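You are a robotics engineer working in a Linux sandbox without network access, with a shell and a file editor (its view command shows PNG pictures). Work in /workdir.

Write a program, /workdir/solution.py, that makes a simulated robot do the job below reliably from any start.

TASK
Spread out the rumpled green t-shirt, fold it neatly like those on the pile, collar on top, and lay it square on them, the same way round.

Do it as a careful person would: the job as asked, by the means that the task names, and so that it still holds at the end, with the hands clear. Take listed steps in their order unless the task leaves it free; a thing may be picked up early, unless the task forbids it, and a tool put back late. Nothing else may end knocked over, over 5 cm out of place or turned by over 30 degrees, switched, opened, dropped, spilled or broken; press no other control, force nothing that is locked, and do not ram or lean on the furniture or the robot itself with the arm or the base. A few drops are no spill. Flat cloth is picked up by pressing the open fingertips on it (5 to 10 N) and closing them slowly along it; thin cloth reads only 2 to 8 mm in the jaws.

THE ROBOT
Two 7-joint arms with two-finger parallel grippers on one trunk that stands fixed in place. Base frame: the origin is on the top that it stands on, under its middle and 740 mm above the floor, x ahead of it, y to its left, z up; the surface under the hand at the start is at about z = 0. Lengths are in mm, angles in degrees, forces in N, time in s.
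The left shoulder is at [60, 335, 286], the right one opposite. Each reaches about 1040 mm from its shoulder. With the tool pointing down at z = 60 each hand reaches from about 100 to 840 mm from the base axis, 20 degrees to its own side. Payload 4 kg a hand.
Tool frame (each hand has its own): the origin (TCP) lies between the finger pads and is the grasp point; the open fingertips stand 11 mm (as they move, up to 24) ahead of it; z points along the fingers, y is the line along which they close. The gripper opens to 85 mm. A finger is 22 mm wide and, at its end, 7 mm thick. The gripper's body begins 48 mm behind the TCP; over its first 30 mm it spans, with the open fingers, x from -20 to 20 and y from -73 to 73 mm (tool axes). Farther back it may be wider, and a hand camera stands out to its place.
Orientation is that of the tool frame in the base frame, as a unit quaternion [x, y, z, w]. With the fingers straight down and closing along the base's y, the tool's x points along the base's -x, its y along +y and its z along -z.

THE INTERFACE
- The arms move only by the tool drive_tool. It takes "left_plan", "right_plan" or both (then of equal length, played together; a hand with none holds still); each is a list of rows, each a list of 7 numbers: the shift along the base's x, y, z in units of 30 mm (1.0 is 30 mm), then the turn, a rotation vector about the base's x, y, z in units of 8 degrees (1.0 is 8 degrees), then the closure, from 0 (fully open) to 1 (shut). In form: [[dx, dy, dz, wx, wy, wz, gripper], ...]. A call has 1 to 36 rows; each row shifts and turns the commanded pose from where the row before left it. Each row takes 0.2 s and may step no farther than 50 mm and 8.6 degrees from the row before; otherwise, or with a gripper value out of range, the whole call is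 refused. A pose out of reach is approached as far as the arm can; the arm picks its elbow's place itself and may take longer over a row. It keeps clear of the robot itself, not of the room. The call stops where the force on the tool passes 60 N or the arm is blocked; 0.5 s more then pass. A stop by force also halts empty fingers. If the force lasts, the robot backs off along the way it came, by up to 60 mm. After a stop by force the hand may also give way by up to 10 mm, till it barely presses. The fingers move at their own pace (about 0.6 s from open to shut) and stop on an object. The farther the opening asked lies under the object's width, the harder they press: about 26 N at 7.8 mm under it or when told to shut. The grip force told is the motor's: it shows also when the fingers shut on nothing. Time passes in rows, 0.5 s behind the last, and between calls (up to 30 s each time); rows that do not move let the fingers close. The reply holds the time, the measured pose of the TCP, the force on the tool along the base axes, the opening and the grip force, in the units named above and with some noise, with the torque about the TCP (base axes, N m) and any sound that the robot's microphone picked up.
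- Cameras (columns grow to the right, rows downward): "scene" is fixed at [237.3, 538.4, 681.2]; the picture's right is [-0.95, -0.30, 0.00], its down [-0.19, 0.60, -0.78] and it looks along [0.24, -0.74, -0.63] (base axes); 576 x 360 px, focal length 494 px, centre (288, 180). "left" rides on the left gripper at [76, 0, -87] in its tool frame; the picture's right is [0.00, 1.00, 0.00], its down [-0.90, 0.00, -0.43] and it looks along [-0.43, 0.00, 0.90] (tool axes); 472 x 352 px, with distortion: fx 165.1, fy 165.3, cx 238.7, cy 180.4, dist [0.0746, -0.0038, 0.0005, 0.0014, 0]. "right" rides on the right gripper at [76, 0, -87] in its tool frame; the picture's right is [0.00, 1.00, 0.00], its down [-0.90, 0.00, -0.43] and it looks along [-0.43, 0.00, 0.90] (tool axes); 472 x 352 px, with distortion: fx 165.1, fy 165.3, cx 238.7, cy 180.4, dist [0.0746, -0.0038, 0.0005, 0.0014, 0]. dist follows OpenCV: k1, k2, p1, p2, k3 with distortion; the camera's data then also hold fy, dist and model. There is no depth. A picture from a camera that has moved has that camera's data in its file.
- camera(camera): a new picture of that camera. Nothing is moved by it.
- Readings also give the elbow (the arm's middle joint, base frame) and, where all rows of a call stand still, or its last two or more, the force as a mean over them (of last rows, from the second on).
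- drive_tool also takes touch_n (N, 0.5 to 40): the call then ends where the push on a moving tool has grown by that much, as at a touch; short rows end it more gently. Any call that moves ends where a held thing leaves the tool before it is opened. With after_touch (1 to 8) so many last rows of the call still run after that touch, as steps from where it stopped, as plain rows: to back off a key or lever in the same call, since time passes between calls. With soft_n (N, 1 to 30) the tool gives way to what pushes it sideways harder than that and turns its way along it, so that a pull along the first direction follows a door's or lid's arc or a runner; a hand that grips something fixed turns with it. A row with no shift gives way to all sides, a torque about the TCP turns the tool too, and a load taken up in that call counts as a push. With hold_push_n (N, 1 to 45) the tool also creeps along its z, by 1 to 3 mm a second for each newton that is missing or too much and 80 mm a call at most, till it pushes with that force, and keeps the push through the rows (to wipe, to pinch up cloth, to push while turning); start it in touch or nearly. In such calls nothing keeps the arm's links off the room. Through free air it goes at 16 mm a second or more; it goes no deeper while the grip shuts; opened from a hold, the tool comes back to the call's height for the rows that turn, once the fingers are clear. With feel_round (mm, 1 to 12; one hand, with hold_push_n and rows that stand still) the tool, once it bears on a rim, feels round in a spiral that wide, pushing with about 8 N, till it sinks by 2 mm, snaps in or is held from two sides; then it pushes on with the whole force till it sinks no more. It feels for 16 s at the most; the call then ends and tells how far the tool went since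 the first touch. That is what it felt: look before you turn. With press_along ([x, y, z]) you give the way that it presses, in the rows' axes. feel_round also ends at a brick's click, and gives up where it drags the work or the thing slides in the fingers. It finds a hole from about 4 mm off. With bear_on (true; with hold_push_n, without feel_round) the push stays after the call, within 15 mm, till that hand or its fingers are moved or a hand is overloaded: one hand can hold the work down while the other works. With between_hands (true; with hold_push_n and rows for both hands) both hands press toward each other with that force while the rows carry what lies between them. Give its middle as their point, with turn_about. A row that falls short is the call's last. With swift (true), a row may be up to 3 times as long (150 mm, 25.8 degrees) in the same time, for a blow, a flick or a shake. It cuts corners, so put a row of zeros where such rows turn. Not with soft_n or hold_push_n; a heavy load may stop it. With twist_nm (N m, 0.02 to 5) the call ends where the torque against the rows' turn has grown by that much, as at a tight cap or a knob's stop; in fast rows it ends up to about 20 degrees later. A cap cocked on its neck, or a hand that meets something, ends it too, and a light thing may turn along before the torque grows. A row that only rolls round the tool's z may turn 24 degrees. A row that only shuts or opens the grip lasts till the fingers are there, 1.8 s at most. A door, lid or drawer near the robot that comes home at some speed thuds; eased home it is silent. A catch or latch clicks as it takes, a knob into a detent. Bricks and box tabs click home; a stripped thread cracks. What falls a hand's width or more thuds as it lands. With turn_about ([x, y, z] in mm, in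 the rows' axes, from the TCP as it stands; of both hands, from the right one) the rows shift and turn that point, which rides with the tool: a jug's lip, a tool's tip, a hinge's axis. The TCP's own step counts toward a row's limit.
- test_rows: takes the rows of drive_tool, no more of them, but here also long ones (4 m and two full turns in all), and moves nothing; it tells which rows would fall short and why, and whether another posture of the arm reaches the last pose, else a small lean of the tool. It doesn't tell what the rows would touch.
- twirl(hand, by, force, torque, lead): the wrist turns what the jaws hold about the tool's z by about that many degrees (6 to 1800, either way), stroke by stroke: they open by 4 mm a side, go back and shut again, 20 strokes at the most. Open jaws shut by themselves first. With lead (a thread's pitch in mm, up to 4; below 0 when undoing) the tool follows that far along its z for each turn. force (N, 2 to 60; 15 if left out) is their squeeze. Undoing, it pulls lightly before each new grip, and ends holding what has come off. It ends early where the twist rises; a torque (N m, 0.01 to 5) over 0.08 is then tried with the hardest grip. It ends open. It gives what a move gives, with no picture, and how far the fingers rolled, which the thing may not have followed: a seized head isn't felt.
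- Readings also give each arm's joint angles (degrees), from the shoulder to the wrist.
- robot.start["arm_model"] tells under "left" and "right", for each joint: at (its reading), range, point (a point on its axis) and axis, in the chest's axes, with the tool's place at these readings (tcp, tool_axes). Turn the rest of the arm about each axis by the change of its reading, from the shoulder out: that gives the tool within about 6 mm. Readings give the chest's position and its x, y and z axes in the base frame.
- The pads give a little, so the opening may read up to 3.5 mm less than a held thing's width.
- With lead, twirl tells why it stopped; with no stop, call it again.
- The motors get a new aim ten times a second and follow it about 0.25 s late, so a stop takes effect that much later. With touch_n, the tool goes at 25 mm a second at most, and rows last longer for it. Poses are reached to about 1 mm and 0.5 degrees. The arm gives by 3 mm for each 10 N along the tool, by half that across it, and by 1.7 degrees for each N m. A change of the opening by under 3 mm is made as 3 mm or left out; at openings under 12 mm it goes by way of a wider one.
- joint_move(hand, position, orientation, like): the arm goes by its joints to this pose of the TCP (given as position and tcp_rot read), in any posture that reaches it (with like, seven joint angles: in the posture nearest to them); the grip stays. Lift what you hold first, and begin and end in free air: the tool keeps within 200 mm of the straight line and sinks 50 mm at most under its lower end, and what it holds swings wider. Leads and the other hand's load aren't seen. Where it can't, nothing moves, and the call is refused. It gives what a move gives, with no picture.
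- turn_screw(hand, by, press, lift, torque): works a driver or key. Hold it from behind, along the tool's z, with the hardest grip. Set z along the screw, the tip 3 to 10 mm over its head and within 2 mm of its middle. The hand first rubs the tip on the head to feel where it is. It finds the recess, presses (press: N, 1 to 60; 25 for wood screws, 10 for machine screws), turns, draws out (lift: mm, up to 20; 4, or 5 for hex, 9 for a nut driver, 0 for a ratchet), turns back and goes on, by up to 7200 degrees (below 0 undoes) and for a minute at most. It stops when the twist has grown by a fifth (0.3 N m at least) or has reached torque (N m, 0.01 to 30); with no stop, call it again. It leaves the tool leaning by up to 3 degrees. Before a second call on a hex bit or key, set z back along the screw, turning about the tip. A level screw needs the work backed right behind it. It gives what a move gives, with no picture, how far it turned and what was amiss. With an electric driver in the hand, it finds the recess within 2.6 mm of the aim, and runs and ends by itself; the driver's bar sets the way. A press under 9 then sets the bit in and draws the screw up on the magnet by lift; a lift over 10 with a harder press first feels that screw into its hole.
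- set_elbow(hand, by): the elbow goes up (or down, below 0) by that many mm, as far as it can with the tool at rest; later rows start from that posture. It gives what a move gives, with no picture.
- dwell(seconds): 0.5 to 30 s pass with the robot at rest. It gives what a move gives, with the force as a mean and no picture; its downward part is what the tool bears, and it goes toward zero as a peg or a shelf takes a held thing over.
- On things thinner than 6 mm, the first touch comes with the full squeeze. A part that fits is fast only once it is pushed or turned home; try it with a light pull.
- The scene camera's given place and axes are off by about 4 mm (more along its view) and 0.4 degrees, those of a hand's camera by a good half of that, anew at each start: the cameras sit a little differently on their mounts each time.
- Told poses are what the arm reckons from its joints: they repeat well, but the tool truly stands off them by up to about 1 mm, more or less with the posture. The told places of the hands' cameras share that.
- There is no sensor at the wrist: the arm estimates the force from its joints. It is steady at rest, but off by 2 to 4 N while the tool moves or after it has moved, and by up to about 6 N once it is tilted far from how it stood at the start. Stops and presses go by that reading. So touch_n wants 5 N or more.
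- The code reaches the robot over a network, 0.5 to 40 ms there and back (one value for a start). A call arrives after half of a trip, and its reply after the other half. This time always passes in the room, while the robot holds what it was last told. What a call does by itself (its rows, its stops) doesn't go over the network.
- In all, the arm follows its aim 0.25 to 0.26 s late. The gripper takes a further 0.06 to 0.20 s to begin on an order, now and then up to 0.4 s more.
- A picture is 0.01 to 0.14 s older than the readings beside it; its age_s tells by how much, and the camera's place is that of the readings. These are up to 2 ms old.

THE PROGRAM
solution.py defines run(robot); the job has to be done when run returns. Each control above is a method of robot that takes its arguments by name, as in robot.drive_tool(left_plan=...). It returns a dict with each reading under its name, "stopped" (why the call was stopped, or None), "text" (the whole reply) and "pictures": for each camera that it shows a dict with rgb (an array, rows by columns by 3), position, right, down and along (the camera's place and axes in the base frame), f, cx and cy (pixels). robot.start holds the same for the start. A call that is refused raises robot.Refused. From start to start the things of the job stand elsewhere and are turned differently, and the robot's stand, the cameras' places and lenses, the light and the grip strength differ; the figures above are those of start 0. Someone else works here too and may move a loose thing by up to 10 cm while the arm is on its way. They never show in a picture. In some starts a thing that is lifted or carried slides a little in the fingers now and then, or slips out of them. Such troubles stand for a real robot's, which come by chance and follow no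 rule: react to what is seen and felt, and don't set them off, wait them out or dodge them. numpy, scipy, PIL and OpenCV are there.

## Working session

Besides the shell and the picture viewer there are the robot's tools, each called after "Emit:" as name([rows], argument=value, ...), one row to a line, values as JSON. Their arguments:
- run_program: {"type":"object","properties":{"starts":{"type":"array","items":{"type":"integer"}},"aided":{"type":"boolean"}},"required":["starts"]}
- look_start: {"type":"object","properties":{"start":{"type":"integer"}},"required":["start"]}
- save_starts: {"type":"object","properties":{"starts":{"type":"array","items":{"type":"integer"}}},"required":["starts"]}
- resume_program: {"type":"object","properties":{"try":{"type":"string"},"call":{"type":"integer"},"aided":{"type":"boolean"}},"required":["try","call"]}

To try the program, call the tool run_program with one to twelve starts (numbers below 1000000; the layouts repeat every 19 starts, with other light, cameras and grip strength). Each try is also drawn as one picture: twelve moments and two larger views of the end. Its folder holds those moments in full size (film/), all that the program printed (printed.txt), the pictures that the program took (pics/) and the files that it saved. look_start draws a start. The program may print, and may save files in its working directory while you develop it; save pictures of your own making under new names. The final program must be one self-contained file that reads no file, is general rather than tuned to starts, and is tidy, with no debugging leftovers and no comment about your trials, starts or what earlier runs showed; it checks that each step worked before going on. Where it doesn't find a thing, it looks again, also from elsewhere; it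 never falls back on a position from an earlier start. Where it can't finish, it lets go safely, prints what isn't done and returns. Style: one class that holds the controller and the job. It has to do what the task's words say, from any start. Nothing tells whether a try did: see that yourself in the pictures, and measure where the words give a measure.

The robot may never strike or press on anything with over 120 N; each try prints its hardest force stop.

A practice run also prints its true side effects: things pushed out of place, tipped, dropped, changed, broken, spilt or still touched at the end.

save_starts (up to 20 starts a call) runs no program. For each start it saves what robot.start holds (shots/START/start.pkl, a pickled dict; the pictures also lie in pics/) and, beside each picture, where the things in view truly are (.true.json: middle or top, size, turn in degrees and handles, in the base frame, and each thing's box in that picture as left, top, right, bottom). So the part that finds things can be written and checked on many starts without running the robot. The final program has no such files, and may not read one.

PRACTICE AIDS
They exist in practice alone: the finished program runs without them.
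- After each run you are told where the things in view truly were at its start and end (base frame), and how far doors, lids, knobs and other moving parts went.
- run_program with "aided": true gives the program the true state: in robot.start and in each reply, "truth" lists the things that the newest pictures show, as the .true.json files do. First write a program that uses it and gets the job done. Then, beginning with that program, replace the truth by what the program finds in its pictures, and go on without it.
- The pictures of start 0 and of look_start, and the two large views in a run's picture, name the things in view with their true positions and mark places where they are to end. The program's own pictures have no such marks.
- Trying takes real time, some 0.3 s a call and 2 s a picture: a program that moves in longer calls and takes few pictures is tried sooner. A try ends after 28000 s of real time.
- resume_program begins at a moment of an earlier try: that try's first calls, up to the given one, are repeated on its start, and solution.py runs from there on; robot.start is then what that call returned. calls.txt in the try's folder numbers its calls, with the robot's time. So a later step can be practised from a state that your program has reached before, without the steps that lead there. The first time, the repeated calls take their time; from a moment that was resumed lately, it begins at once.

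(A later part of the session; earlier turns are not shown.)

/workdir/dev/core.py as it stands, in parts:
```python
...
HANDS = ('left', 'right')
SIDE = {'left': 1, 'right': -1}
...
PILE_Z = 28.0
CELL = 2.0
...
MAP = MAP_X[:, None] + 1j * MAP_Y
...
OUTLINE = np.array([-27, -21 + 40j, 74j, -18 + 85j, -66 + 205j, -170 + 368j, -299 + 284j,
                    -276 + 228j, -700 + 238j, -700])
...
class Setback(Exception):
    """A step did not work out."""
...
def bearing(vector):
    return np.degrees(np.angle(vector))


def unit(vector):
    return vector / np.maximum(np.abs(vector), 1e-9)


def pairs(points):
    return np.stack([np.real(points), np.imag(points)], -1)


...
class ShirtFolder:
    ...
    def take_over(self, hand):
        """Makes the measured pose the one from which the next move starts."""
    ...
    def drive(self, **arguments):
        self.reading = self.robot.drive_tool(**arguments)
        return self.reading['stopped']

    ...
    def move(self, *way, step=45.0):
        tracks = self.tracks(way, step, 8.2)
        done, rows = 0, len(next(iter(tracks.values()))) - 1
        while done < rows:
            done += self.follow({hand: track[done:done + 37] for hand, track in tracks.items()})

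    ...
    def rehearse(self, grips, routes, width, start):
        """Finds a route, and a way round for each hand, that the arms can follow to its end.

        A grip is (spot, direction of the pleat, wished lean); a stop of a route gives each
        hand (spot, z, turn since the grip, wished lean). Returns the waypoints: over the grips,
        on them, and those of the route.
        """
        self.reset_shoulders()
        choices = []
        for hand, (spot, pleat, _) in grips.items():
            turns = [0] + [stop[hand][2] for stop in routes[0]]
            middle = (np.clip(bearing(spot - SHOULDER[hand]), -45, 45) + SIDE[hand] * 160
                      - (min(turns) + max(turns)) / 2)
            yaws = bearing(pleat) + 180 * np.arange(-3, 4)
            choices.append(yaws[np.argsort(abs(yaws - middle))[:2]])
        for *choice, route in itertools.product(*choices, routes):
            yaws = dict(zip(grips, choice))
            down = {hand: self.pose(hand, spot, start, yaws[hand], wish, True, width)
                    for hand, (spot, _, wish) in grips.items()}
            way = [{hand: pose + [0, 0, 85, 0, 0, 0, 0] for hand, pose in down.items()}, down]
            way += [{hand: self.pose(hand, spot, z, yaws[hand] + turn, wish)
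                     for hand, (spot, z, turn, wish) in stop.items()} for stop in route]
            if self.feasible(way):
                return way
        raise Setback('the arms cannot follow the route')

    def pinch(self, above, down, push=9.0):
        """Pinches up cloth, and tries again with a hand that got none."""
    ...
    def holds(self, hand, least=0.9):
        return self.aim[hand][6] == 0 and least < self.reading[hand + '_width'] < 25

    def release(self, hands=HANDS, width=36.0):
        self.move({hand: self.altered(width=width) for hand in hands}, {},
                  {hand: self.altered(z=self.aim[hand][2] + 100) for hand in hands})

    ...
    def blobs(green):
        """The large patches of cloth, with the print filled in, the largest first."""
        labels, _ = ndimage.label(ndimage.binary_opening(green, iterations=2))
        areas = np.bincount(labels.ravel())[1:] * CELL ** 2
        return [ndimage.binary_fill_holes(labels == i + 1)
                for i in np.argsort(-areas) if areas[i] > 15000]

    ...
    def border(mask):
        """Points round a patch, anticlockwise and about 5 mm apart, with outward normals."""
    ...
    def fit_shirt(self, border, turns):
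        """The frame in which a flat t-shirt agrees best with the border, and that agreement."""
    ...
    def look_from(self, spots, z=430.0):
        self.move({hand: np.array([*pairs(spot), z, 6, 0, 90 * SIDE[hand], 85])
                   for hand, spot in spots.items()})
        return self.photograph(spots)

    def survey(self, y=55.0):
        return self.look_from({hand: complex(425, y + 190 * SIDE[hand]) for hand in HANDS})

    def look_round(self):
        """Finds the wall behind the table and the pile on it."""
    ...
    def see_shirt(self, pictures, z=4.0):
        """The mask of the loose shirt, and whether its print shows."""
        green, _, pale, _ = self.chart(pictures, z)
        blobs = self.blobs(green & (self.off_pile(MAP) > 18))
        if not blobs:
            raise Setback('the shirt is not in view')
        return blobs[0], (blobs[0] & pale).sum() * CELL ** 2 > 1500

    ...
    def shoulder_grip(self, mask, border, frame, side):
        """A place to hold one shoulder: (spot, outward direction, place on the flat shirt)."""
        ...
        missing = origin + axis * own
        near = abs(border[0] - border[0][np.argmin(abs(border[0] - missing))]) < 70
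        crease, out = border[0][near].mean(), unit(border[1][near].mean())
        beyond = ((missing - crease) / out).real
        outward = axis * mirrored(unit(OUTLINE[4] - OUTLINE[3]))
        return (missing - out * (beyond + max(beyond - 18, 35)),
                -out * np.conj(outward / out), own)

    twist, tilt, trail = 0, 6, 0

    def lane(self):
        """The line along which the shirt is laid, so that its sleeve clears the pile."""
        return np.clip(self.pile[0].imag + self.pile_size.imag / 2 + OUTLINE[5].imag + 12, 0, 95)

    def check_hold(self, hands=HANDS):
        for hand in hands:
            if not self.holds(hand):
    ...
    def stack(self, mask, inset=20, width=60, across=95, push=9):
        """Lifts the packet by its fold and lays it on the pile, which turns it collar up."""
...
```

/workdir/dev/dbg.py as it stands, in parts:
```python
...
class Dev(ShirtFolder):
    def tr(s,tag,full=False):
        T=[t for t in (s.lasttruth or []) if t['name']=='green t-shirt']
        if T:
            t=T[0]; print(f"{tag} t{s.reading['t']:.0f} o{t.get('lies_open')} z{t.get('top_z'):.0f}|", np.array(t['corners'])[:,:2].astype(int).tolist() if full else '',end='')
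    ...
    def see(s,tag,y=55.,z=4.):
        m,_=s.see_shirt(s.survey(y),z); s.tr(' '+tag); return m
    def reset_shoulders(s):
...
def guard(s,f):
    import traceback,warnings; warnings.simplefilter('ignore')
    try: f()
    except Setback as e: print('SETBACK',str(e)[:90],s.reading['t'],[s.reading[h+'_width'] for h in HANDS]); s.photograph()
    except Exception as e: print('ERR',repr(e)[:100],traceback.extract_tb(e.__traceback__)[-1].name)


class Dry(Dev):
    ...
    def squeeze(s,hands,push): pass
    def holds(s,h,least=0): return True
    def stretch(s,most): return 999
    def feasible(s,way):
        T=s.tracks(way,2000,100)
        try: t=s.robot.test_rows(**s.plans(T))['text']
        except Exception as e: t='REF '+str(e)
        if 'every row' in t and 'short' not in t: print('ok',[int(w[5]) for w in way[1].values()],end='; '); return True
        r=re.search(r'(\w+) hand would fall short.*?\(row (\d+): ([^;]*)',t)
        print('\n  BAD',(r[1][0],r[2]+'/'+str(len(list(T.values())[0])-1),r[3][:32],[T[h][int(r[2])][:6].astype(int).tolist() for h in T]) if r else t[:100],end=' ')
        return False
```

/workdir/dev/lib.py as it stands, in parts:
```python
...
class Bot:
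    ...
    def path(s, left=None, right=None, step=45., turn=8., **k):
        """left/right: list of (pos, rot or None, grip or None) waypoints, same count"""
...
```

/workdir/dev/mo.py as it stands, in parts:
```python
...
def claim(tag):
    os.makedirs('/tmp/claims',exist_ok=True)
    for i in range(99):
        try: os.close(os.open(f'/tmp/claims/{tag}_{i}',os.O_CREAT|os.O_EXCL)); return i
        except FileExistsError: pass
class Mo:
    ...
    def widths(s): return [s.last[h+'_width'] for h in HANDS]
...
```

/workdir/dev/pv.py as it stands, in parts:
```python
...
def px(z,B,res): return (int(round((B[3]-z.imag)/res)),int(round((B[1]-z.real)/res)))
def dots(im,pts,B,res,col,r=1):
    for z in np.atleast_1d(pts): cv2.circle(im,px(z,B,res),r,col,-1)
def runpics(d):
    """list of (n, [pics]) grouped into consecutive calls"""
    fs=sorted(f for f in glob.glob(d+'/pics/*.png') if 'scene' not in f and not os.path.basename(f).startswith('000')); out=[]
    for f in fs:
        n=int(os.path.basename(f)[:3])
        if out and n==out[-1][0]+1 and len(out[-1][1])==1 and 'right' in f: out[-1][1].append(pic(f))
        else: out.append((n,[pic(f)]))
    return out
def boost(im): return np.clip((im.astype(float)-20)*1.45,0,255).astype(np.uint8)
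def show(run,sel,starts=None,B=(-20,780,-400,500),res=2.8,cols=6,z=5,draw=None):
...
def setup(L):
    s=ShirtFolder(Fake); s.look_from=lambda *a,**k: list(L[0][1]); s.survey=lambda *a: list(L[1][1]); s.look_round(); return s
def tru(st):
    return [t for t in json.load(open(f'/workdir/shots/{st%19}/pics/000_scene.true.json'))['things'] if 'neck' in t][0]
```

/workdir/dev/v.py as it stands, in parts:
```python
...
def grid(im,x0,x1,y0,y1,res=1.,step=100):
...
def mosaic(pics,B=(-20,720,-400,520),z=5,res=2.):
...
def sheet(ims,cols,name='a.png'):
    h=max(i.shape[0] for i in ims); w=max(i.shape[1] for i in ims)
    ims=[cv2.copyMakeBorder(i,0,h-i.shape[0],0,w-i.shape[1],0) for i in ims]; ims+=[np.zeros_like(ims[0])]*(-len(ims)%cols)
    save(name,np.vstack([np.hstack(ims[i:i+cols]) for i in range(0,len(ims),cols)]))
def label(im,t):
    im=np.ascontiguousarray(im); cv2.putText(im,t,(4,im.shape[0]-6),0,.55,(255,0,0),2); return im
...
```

View /workdir/dev/a.png

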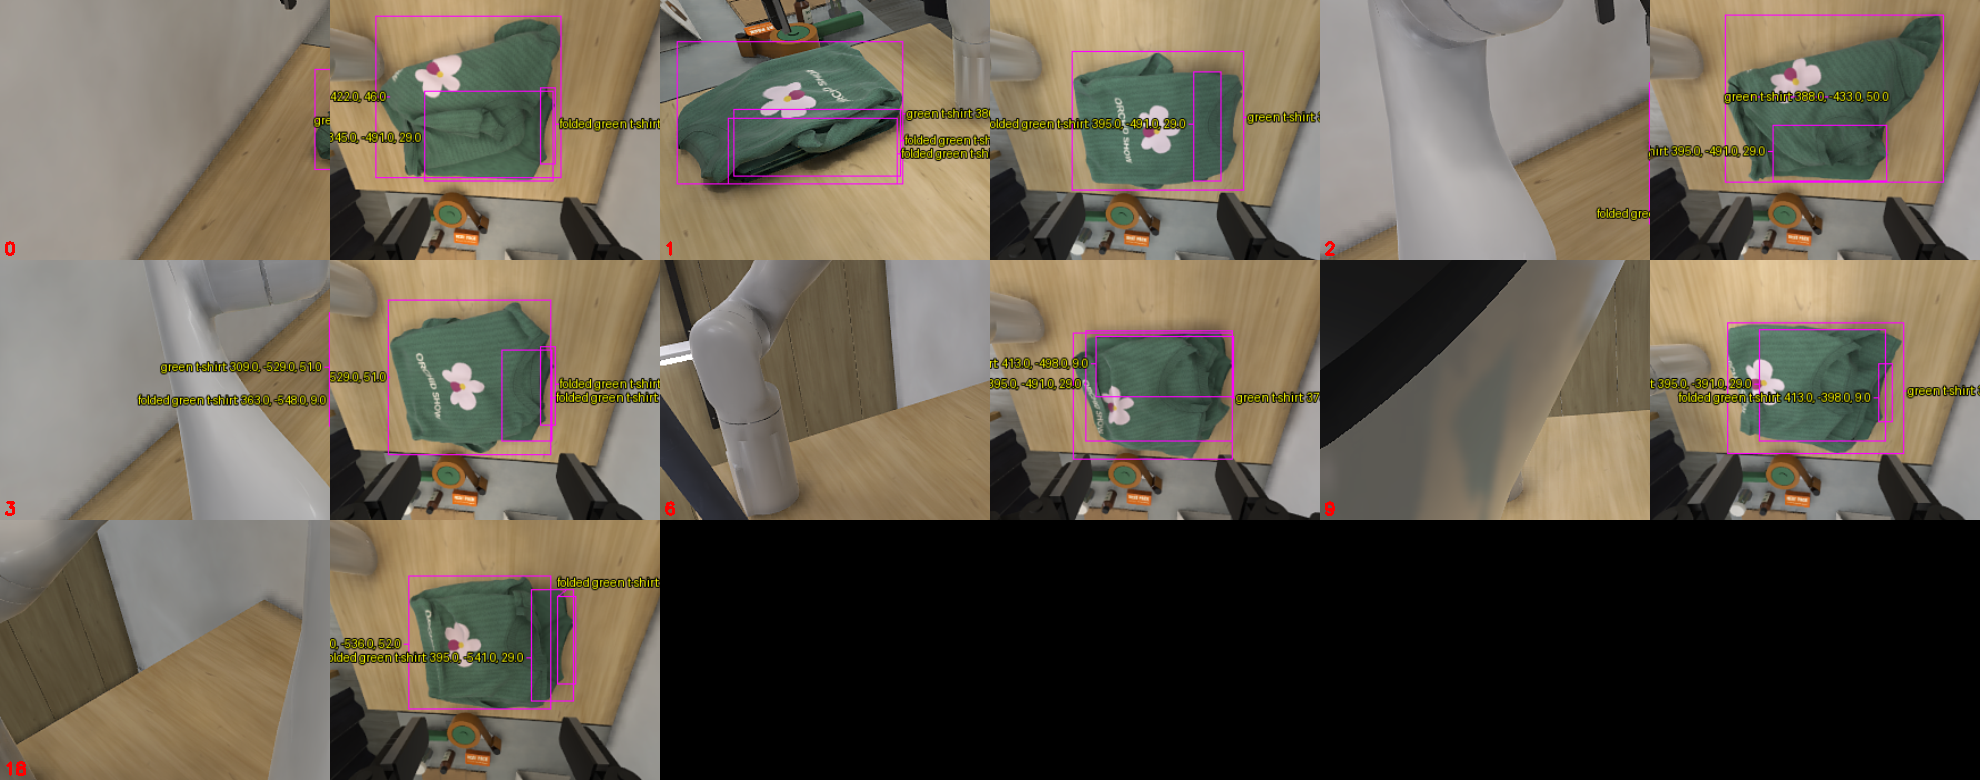

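```bash
cd /workdir/dev; cat > t.py <<'E'
from pv import *
import sys
show('017',[2,5],starts=[0,1,2,3,6,7,9,12,16,18],cols=4,B=(20,400,-360,440),res=1.65)
E
python t.py
```

```text
(no output)
```

View /workdir/dev/a.png

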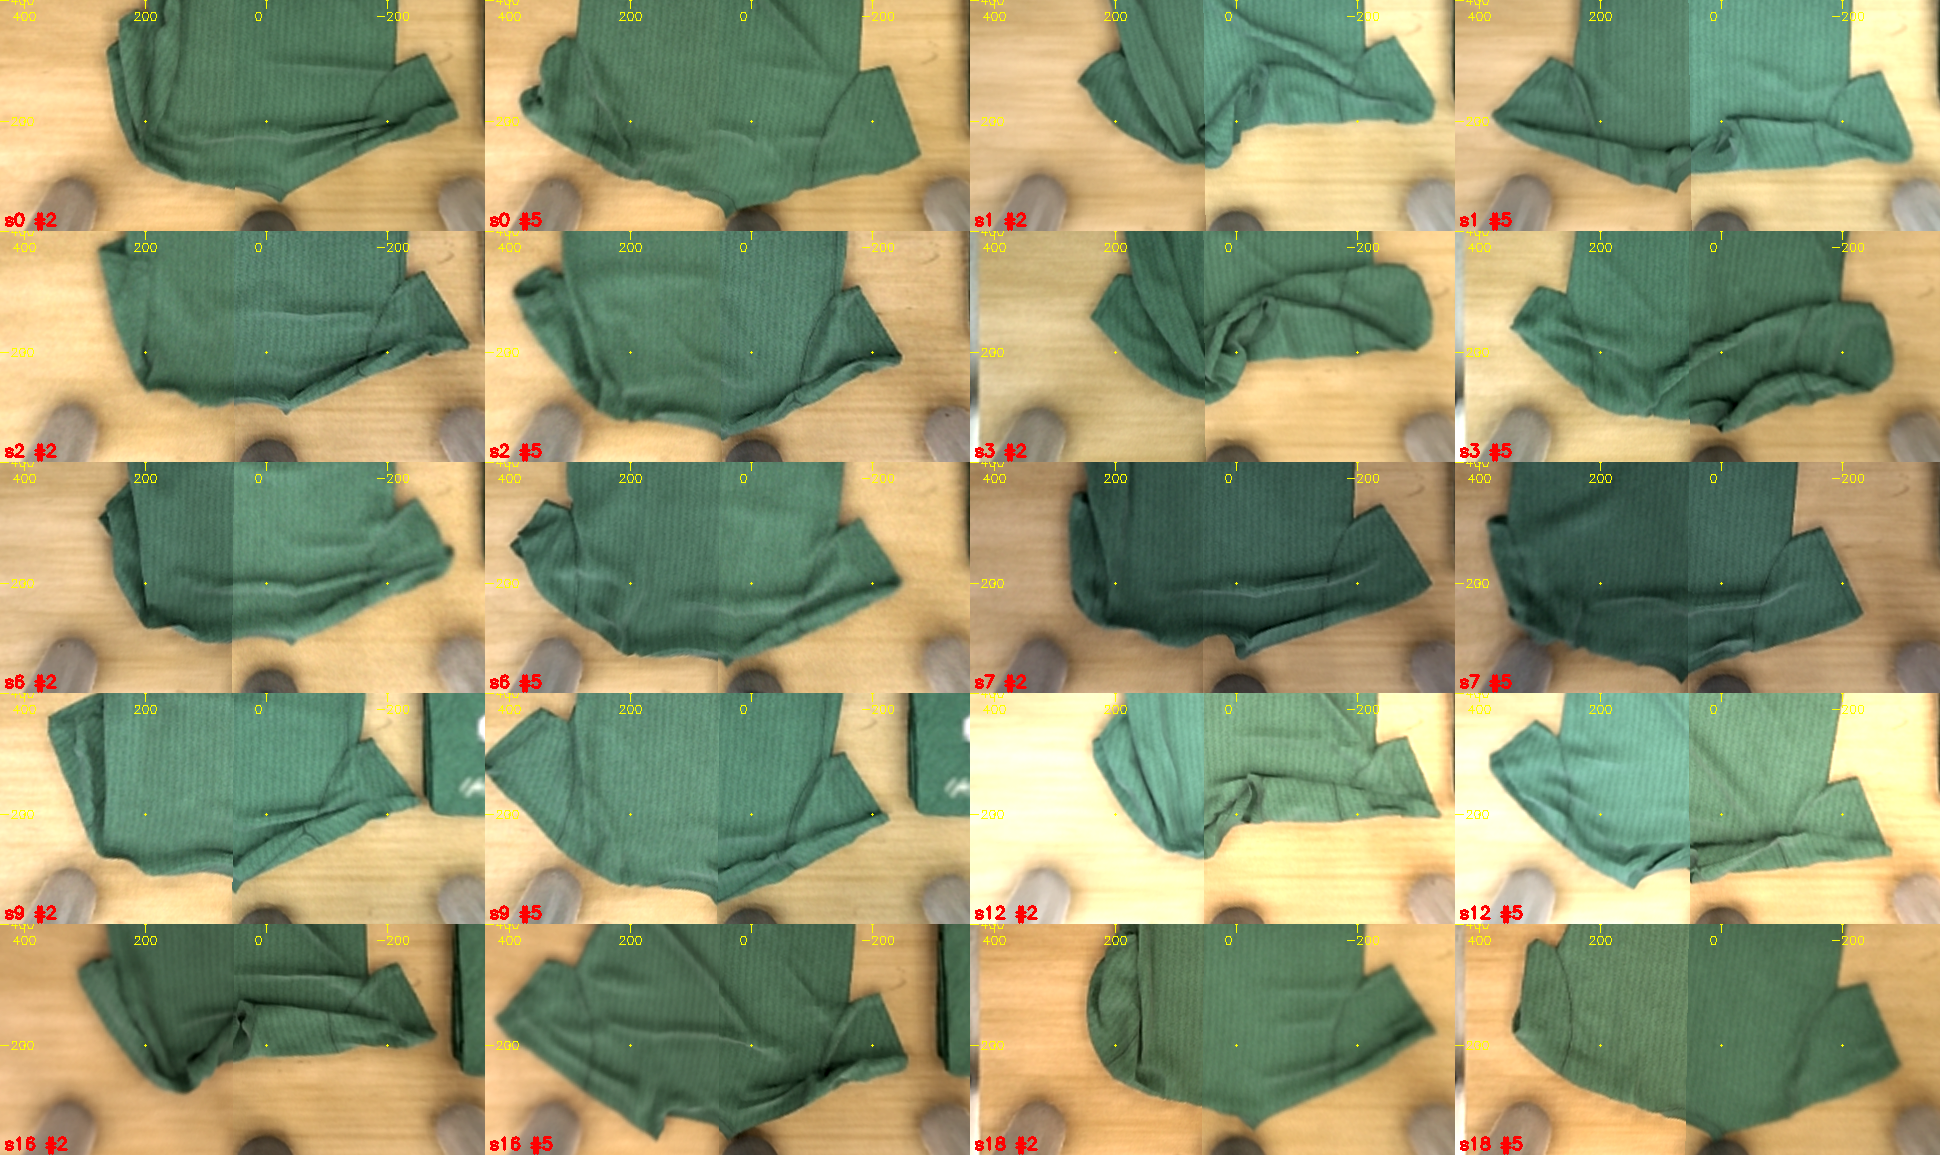

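```bash
cd /workdir/dev; cat > t.py <<'E'
from pv import *
L=runpics('/workdir/runs/017_start9'); s=setup(L)
m=s.see_shirt(L[1][1])[0]; sc,f=s.fit_shirt(s.border(m),np.arange(0,360,5)); print(sc,f[0],bearing(f[1]))
B=(-60,760,-330,480);res=.95
im=grid(boost(mosaic(L[1][1],B,z=8,res=res)),*B,res,100)
O=np.r_[OUTLINE,OUTLINE[::-1].conj()]
cv2.polylines(im,[np.array([px(z,B,res) for z in f[0]+f[1]*O])],True,(255,0,0),1)
t=tru(9)
for c in t['own_corners']: dots(im,complex(*c[:2]),B,res,(255,0,255),4); print(((complex(*c[:2])-f[0])/f[1]).round(),c[2])
sc=cv2.resize(cv2.imread('/workdir/shots/9/pics/000_left.png')[...,::-1],None,fx=2,fy=2,interpolation=cv2.INTER_CUBIC)
sheet([im,boost(sc)],2)
for st in range(19):
    t=tru(st); c=[complex(*q[:2]) for q in t['own_corners']]; n=complex(*t['neck'][:2]); print(st,n,round(bearing(c[2]-n)-bearing(-170-368j+27)),end='; ')
E
python t.py
```

```text
0.40188679245283027 (651.2879659843884+161.32000051588759j) -8.936283593008207
(-299-214j) 10.0
(-144-163j) 38.0
(-148-352j) 1.0
(-331-113j) 7.0
0 (598+60j) -21; 1 (566+78j) 3; 2 (585+124j) 10; 3 (525+50j) -4; 4 (567+186j) 0; 5 (615+19j) -9; 6 (566+137j) 13; 7 (607+72j) -13; 8 (564+140j) 3; 9 (628+178j) -6; 10 (585+148j) 16; 11 (633+197j) -7; 12 (663+67j) -14; 13 (515+185j) 20; 14 (594+102j) 0; 15 (563+113j) 8; 16 (617+126j) -6; 17 (549+160j) 12; 18 (656-3j) -21; 
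```

View /workdir/dev/a.png

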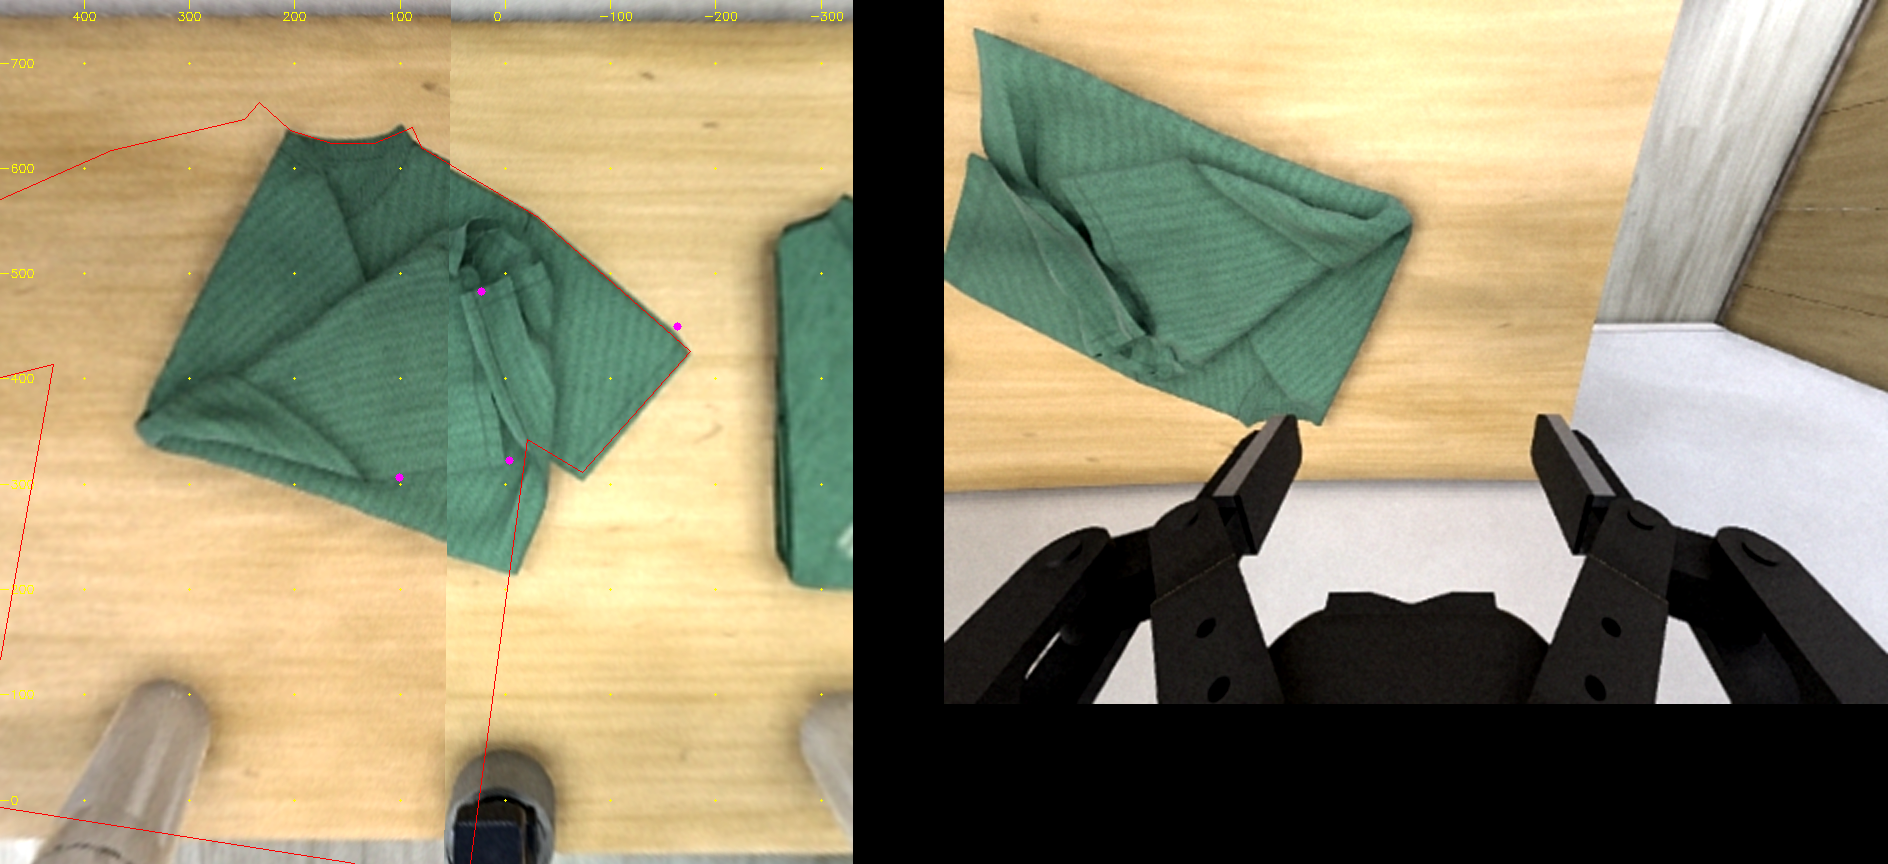

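```bash
cd /workdir
cp dev/core.py dev/core_T.py; cd dev; cat > t.py <<'E'
from pv import *
ims=[]
for st in (1,9):
    L=runpics(f'/workdir/runs/017_start{st}'); s=setup(L)
    c=s.pile[0]; B=(c.real-230,c.real+250,c.imag-200,c.imag+200); res=.8
    ims.append(grid(boost(mosaic(L[0][1],B,z=39,res=res)),*B,res,50))
    if st==1: ims.append(grid(boost(mosaic(L[-1][1],B,z=65,res=res)),*B,res,50))
    print(s.pile,s.pile_size)
sheet(ims,3)
E
python t.py
```

```text
(np.complex128(391.42690185443064-491.5032669017845j), np.complex128(0.99972425383897+0.023482254706793264j)) (355.99471537906913+279.6147038931585j)
(np.complex128(388.39396206499816-390.11715544751445j), np.complex128(0.9998051236005748+0.019741196064058008j)) (358.608507132086+285.65598913890267j)
```

View /workdir/dev/a.png

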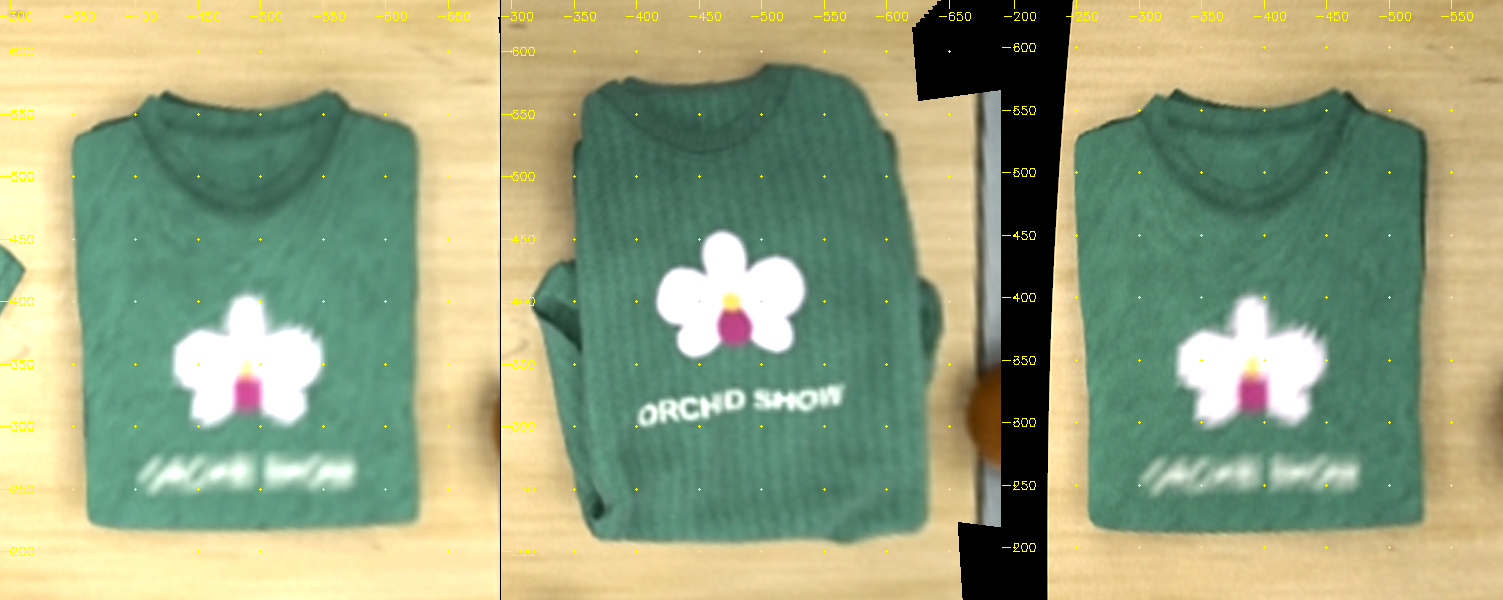

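```bash
cd /workdir; python - <<'E'
s=open('dev/core.py').read()
a=s.index("    twist, tilt, trail = 0, 6, 0")
s=s[:a]+'''    twist = {'left': 90, 'right': 90}
    near, out = 80, 40

    def lane(self):
        """The line along which the shirt is laid, clear of the pile."""
        return max(self.pile[0].imag + self.pile_size.imag / 2 + OUTLINE[-2].imag + 50, 0)

    def check_hold(self, hands=HANDS):
        for hand in hands:
            if not self.holds(hand):
                raise Setback(f'the {hand} hand has lost the cloth')

    def stretch(self, most):
        """Draws the hands apart till the cloth is taut; returns their distance across."""
        apart = unit(self.spot('left') - self.spot('right'))
        rows = int(np.ceil(most / 5))
        if rows > 0:
            step = apart * most / rows / 30
            self.drive(touch_n=6, **{
                hand + '_plan': [[*pairs(SIDE[hand] * step).tolist(), 0, 0, 0, 0, 1]] * rows
                for hand in HANDS})
            for hand in HANDS:
                self.take_over(hand)
        return abs(self.spot('left') - self.spot('right'))

    def hang_and_lay(self, grips):
        """Lifts the shirt by its shoulders and lays it down from the robot toward the wall."""
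        (left, _, own_left), (right, _, own_right) = grips.values()
        between, own = own_left - own_right, (own_left + own_right) / 2
        span = complex(between.real, abs(between.imag) - 6)
        loose = unit(span) * min(abs(left - right), abs(span))
        y = self.lane() + np.sign(between.imag) * own.imag
        length = own.real - OUTLINE[-1].real
        high, near, far = min(length + 75, 700), self.near, self.wall - 12 + own.real
        turns = {hand: bearing(1j * SIDE[hand] / grips[hand][1]) for hand in HANDS}

        def abreast(x, z, span=span, upright=1.0, twist=1.0, out=6):
            return {hand: (complex(x + side * span.real * (1 - upright) / 2,
                                   y + side * span.imag / 2),
                           z + side * span.real * upright / 2,
                           turns[hand] - side * twist * self.twist[hand], 1j * side * out)
                    for hand, side in SIDE.items()}

        route = [{hand: (spot, 90, 0, 18 * outward) for hand, (spot, outward, _) in grips.items()},
                 abreast(470, 290, loose, twist=0), abreast(430, high, out=self.out),
                 abreast(near, high, out=self.out), abreast(near, 30 + far - near, out=self.out)]
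        route += [abreast(near + (far - near) * part, 38 + (far - near) * rest, span, upright,
                          twist, out)
                  for part, rest, upright, twist, out in ((0.33, 0.65, 1, 1, self.out),
                                                          (0.68, 0.3, 0.7, 1, 15), (1, 0, 0, 0.5, 6))]
        way = self.rehearse({hand: (spot, outward, 18 * outward)
                             for hand, (spot, outward, _) in grips.items()}, [route], 40, 40)
        self.pinch(*way[:2], 8)
        self.move(*way[2:4])
        self.check_hold()
        if self.stretch((span.imag - loose.imag) / 2) < span.imag - 25:
            raise Setback('a hand has caught more than the shoulder')
        self.move(*way[4:6], {}, {}, {}, step=40)
        self.check_hold()
        self.move(*way[6:], step=40)
        self.check_hold()
        self.release()

    def relay(self, mask):
        border = self.border(mask)
        _, frame = self.fit_shirt(border, np.arange(0, 360, 5))
        found = [self.shoulder_grip(mask, border, frame, side) for side in (1, -1)]
        self.hang_and_lay(dict(zip(HANDS, sorted(found, key=lambda grip: -grip[0].imag))))

    @staticmethod
    def imprint(pale):
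        """The middle of the picture on the chest and the way from the lettering to it."""
        labels, count = ndimage.label(ndimage.binary_closing(pale, iterations=2))
        areas = np.bincount(labels.ravel())[1:] * CELL ** 2
        if not count or areas.max() < 2500:
            raise Setback('the print does not show')
        picture = MAP[ndimage.binary_fill_holes(labels == areas.argmax() + 1)].mean()
        letters = MAP[pale & (labels != areas.argmax() + 1) & (abs(MAP - picture) < 140)]
        if len(letters) < 40:
            raise Setback('the lettering does not show')
        up = unit(picture - letters.mean())
        line = np.sqrt(-np.mean(((letters - letters.mean()) / up) ** 2))
        return picture, up * unit(line)

    # ----------------------------------------------------------------- folding

    def fold_under(self, frame, side, widths=(146, 132), rise=215, slant=1.0, extra=5):
        """Lifts one side by its crease, so that it hangs, and lays it back under the body."""
        origin, axis = frame
        near, far = ('left', 'right') if side > 0 else ('right', 'left')
        own = {far: complex(-68, side * widths[0]),
               near: complex(max(((125 - origin.real) / axis).real, -650), side * widths[1])}
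        wishes = {far: -25 * axis, near: 35 * axis}

        def at(inward, z, out):
            return {hand: (origin + axis * (own[hand] - 1j * side * inward), z, 0,
                           wishes[hand] + 1j * (side * out + SIDE[hand] * lean))
                    for hand in HANDS}

        routes = []
        for lean in (0, 15, 30):
            routes.append([at(10, 60, 0), at(rise * slant - 25, 26 + rise, 0),
                           at(50 * slant - 15, 76, 15), at(-extra, 38, 25)])
        way = self.rehearse({hand: (origin + axis * own[hand], axis, wishes[hand])
                             for hand in HANDS}, routes, 40, 48)
        self.pinch(*way[:2])
        self.move(*way[2:4], {}, {}, *way[4:], step=30)
        self.check_hold()
        self.release()

    def stack(self, frame, length=372, width=50, across=100, push=9):
        """Lifts the strip by its middle and lays it on the pile, the lower half under."""
        origin, axis = frame
        centre, toward = self.pile
        turn, size = bearing(toward / axis), self.pile_size.real
        fold, high = origin - axis * length, PILE_Z + length + 50
        far = centre + toward * (size / 2 + 10)
        stops = ((fold + axis * 70, 120, 0), (fold + axis * 230, 320, 0),
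                 (complex(far.real, fold.imag), high, 0), (far, high, 0),
                 (far - toward * 10, high - 25, 0), (centre, PILE_Z + 32 + size / 2, 0.7),
                 (centre - toward * (size / 2 - 5), PILE_Z + 50, 1))
        leans = {'left': 32j, 'right': -8j}
        grips = {hand: (fold + 1j * axis * side * across, 1j * axis, leans[hand])
                 for hand, side in SIDE.items()}
        routes = [[{hand: (spot + 1j * toward * side * across, z, turn,
                           leans[hand] + back * part * (side > 0))
                    for hand, side in SIDE.items()} for spot, z, part in stops]
                  for back in (0, 15, 30, 42)]
        way = self.rehearse(grips, routes, width, 55)
        self.pinch(*way[:2], push)
        self.move(*way[2:6], {}, {}, {}, step=35)
        self.check_hold()
        self.move(*way[6:], step=30)
        self.check_hold()
        self.release(width=30)
'''
s=s.replace('''        """The mask of the loose shirt, and whether its print shows."""''','''        """The masks of the loose shirt and of the print that shows on it."""''').replace("return blobs[0], (blobs[0] & pale).sum() * CELL ** 2 > 1500","return blobs[0], blobs[0] & pale")
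open('dev/core.py','w').write(s)
s=open('dev/dbg.py').read()
s=s.replace("m,_=s.see_shirt(s.survey(y),z); s.tr(' '+tag); return m","m=s.see_shirt(s.survey(y),z); s.tr(' '+tag); return m")
s=s.replace("""    def holds(s,h,least=0): return True""","""    def holds(s,h,least=0): return True
    def reset_shoulders(s): pass""")
s=s.replace("""print('\\n  BAD',(r[1][0],r[2]+'/'+str(len(list(T.values())[0])-1),r[3][:32],[T[h][int(r[2])][:6].astype(int).tolist() for h in T]) if r else t[:100],end=' ')""",
"""print('BAD',(r[1][0]+str(int(r[2])-len(T[r[1]])+1)+r[3].replace('the arm would meet the','').replace('at its end (1 is at the shoulder)','')[:14]+str(T[r[1]][int(r[2])][:6].astype(int).tolist()).replace(' ','')) if r else t[:100],end=' ')""")
open('dev/dbg.py','w').write(s)
E
cat > solution.py <<'E'
import sys; sys.path.insert(0,'/workdir/dev')
from dbg import *
def T(n,g):
    print('\n',n,end=' ')
    try: g()
    except Setback: print('FAIL')
def run(robot):
    d=Dev(robot); ps=d.look_round(); d.reset_shoulders(); s=Dry(robot); s.aim=d.aim; s.wall,s.pile,s.pile_size=d.wall,d.pile,d.pile_size
    print('lane',s.lane(),s.wall,d.reading['t'],end='')
    s.tries=(125,)
    for tw,near,out in ((90,80,40),(90,110,60),(0,80,40)):
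        s.twist={h:tw for h in HANDS}; s.near=near; s.out=out; T('lay',lambda:s.relay(s.see_shirt(ps)[0]))
    f=(complex(s.wall-12,s.lane()),1+0j)
    for n,g in dict(L=lambda:s.fold_under(f,1),R=lambda:s.fold_under(f,-1),stack=lambda:s.stack(f)).items(): T(n,g)
E
```

```text
(no output)
```

Emit:
run_program(starts=[3,4], aided=true)

```text
start 3: the program ran to its end; ended at 7 s after 12 calls; force stops 0; side effects: none; picture: runs/018_start3/film.png
truly, at the start (base frame, mm): green t-shirt middle [306.0, -22.0, 9.0], its own corners (two of the hem, then the upper outer ends) [[229.0, -146.0, 10.0], [388.0, -112.0, 38.0], [363.0, -299.0, 1.0], [209.0, -42.0, 7.0]], the middle of its top edge [525.0, 50.0, 2.0], 39% lying open; folded green t-shirt middle [345.0, -541.0, 29.0], turned -89.0 degrees; folded green t-shirt middle [363.0, -548.0, 9.0], turned -91.0 degrees
truly, at the end (base frame, mm): green t-shirt middle [306.0, -22.0, 9.0], its own corners (two of the hem, then the upper outer ends) [[229.0, -146.0, 10.0], [388.0, -112.0, 38.0], [363.0, -299.0, 1.0], [209.0, -42.0, 7.0]], the middle of its top edge [525.0, 50.0, 2.0], 39% lying open
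lane 0 698.0 5.5
 lay ok [202, -117]; 
 lay ok [202, -117]; 
 lay ok [202, -117]; 
 L ok [180, -180]; 
 R ok [180, -180]; 
 stack ok [90, -90];

start 4: the program ran to its end; ended at 16 s after 13 calls; force stops 0; side effects: none; picture: runs/018_start4/film.png
truly, at the start (base frame, mm): green t-shirt middle [353.0, 100.0, 9.0], its own corners (two of the hem, then the upper outer ends) [[284.0, -29.0, 10.0], [441.0, 16.0, 38.0], [427.0, -173.0, 1.0], [257.0, 73.0, 7.0]], the middle of its top edge [567.0, 186.0, 2.0], 39% lying open; folded green t-shirt middle [395.0, -391.0, 29.0], turned -89.0 degrees; folded green t-shirt middle [413.0, -398.0, 9.0], turned -91.0 degrees
truly, at the end (base frame, mm): green t-shirt middle [353.0, 100.0, 9.0], its own corners (two of the hem, then the upper outer ends) [[284.0, -29.0, 10.0], [441.0, 16.0, 38.0], [427.0, -173.0, 1.0], [257.0, 73.0, 7.0]], the middle of its top edge [567.0, 186.0, 2.0], 39% lying open
 RS8lane 34.74395030970496 746.0 14.8
 lay ok [206, -113]; 
 lay ok [206, -113]; 
 lay ok [206, -113]; 
 L ok [180, -180]; 
 R ok [180, -180]; 
 stack ok [90, -90];
```

```bash
cd /workdir; python - <<'E'
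s=open('dev/core.py').read()
s=s.replace('''            choices.append(yaws[np.argsort(abs(yaws - middle))[:2]])''','''            backs = np.cos(np.radians(yaws + turns[-1])) < -0.3
            cramped = routes[0][-1][hand][0].real > self.wall - 150
            choices.append(yaws[np.argsort(abs(yaws - middle) + 170 * backs * cramped)[:2]])''')
open('dev/core.py','w').write(s)
E
cat > solution.py <<'E'
import sys; sys.path.insert(0,'/workdir/dev')
from dbg import *
def run(robot):
    v=claim('f'); s=Dev(robot)
    tr,tl,trr=[((125,),90,90),((125,),60,60),((125,),0,0),((300,),90,0),((125,),120,90),((300,),0,0)][v%6]
    s.tries=tr; s.twist={'left':tl,'right':trr}
    fu=[dict(slant=1.0),dict(slant=1.15),dict(slant=.85),dict(slant=1.0,rise=235)][v%4]
    stk=[dict(width=50),dict(width=40,across=110),dict(width=65,across=90,push=14)][v//4]
    print('v',v,end=' ')
    def frame(tag):
        m,p=s.see(tag,s.lane()+30); T=[t for t in s.lasttruth if t['name']=='green t-shirt'][0]
        try: c,a=s.imprint(p); f=(c+221*a,a)
        except Setback:
            n=complex(*T['neck'][:2]); a=unit(n-np.mean([complex(*q[:2]) for q in T['own_corners'][:2]])); f=(n+27*a,a); print('TRUTH',end='')
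        print(f'f{f[0]:.0f} {bearing(a):.0f}',end=''); return f
    def job():
        s.relay(s.see_shirt(s.look_round())[0]); f=frame('lay')
        s.fold_under(f,1,**fu); f=frame('L')
        s.fold_under(f,-1,**fu); f=frame('R')
        s.stack(f,**stk); s.look_from({'right':complex(425,s.pile[0].imag)}); s.tr('end',True)
    guard(s,job)
E
```

```text
(no output)
```

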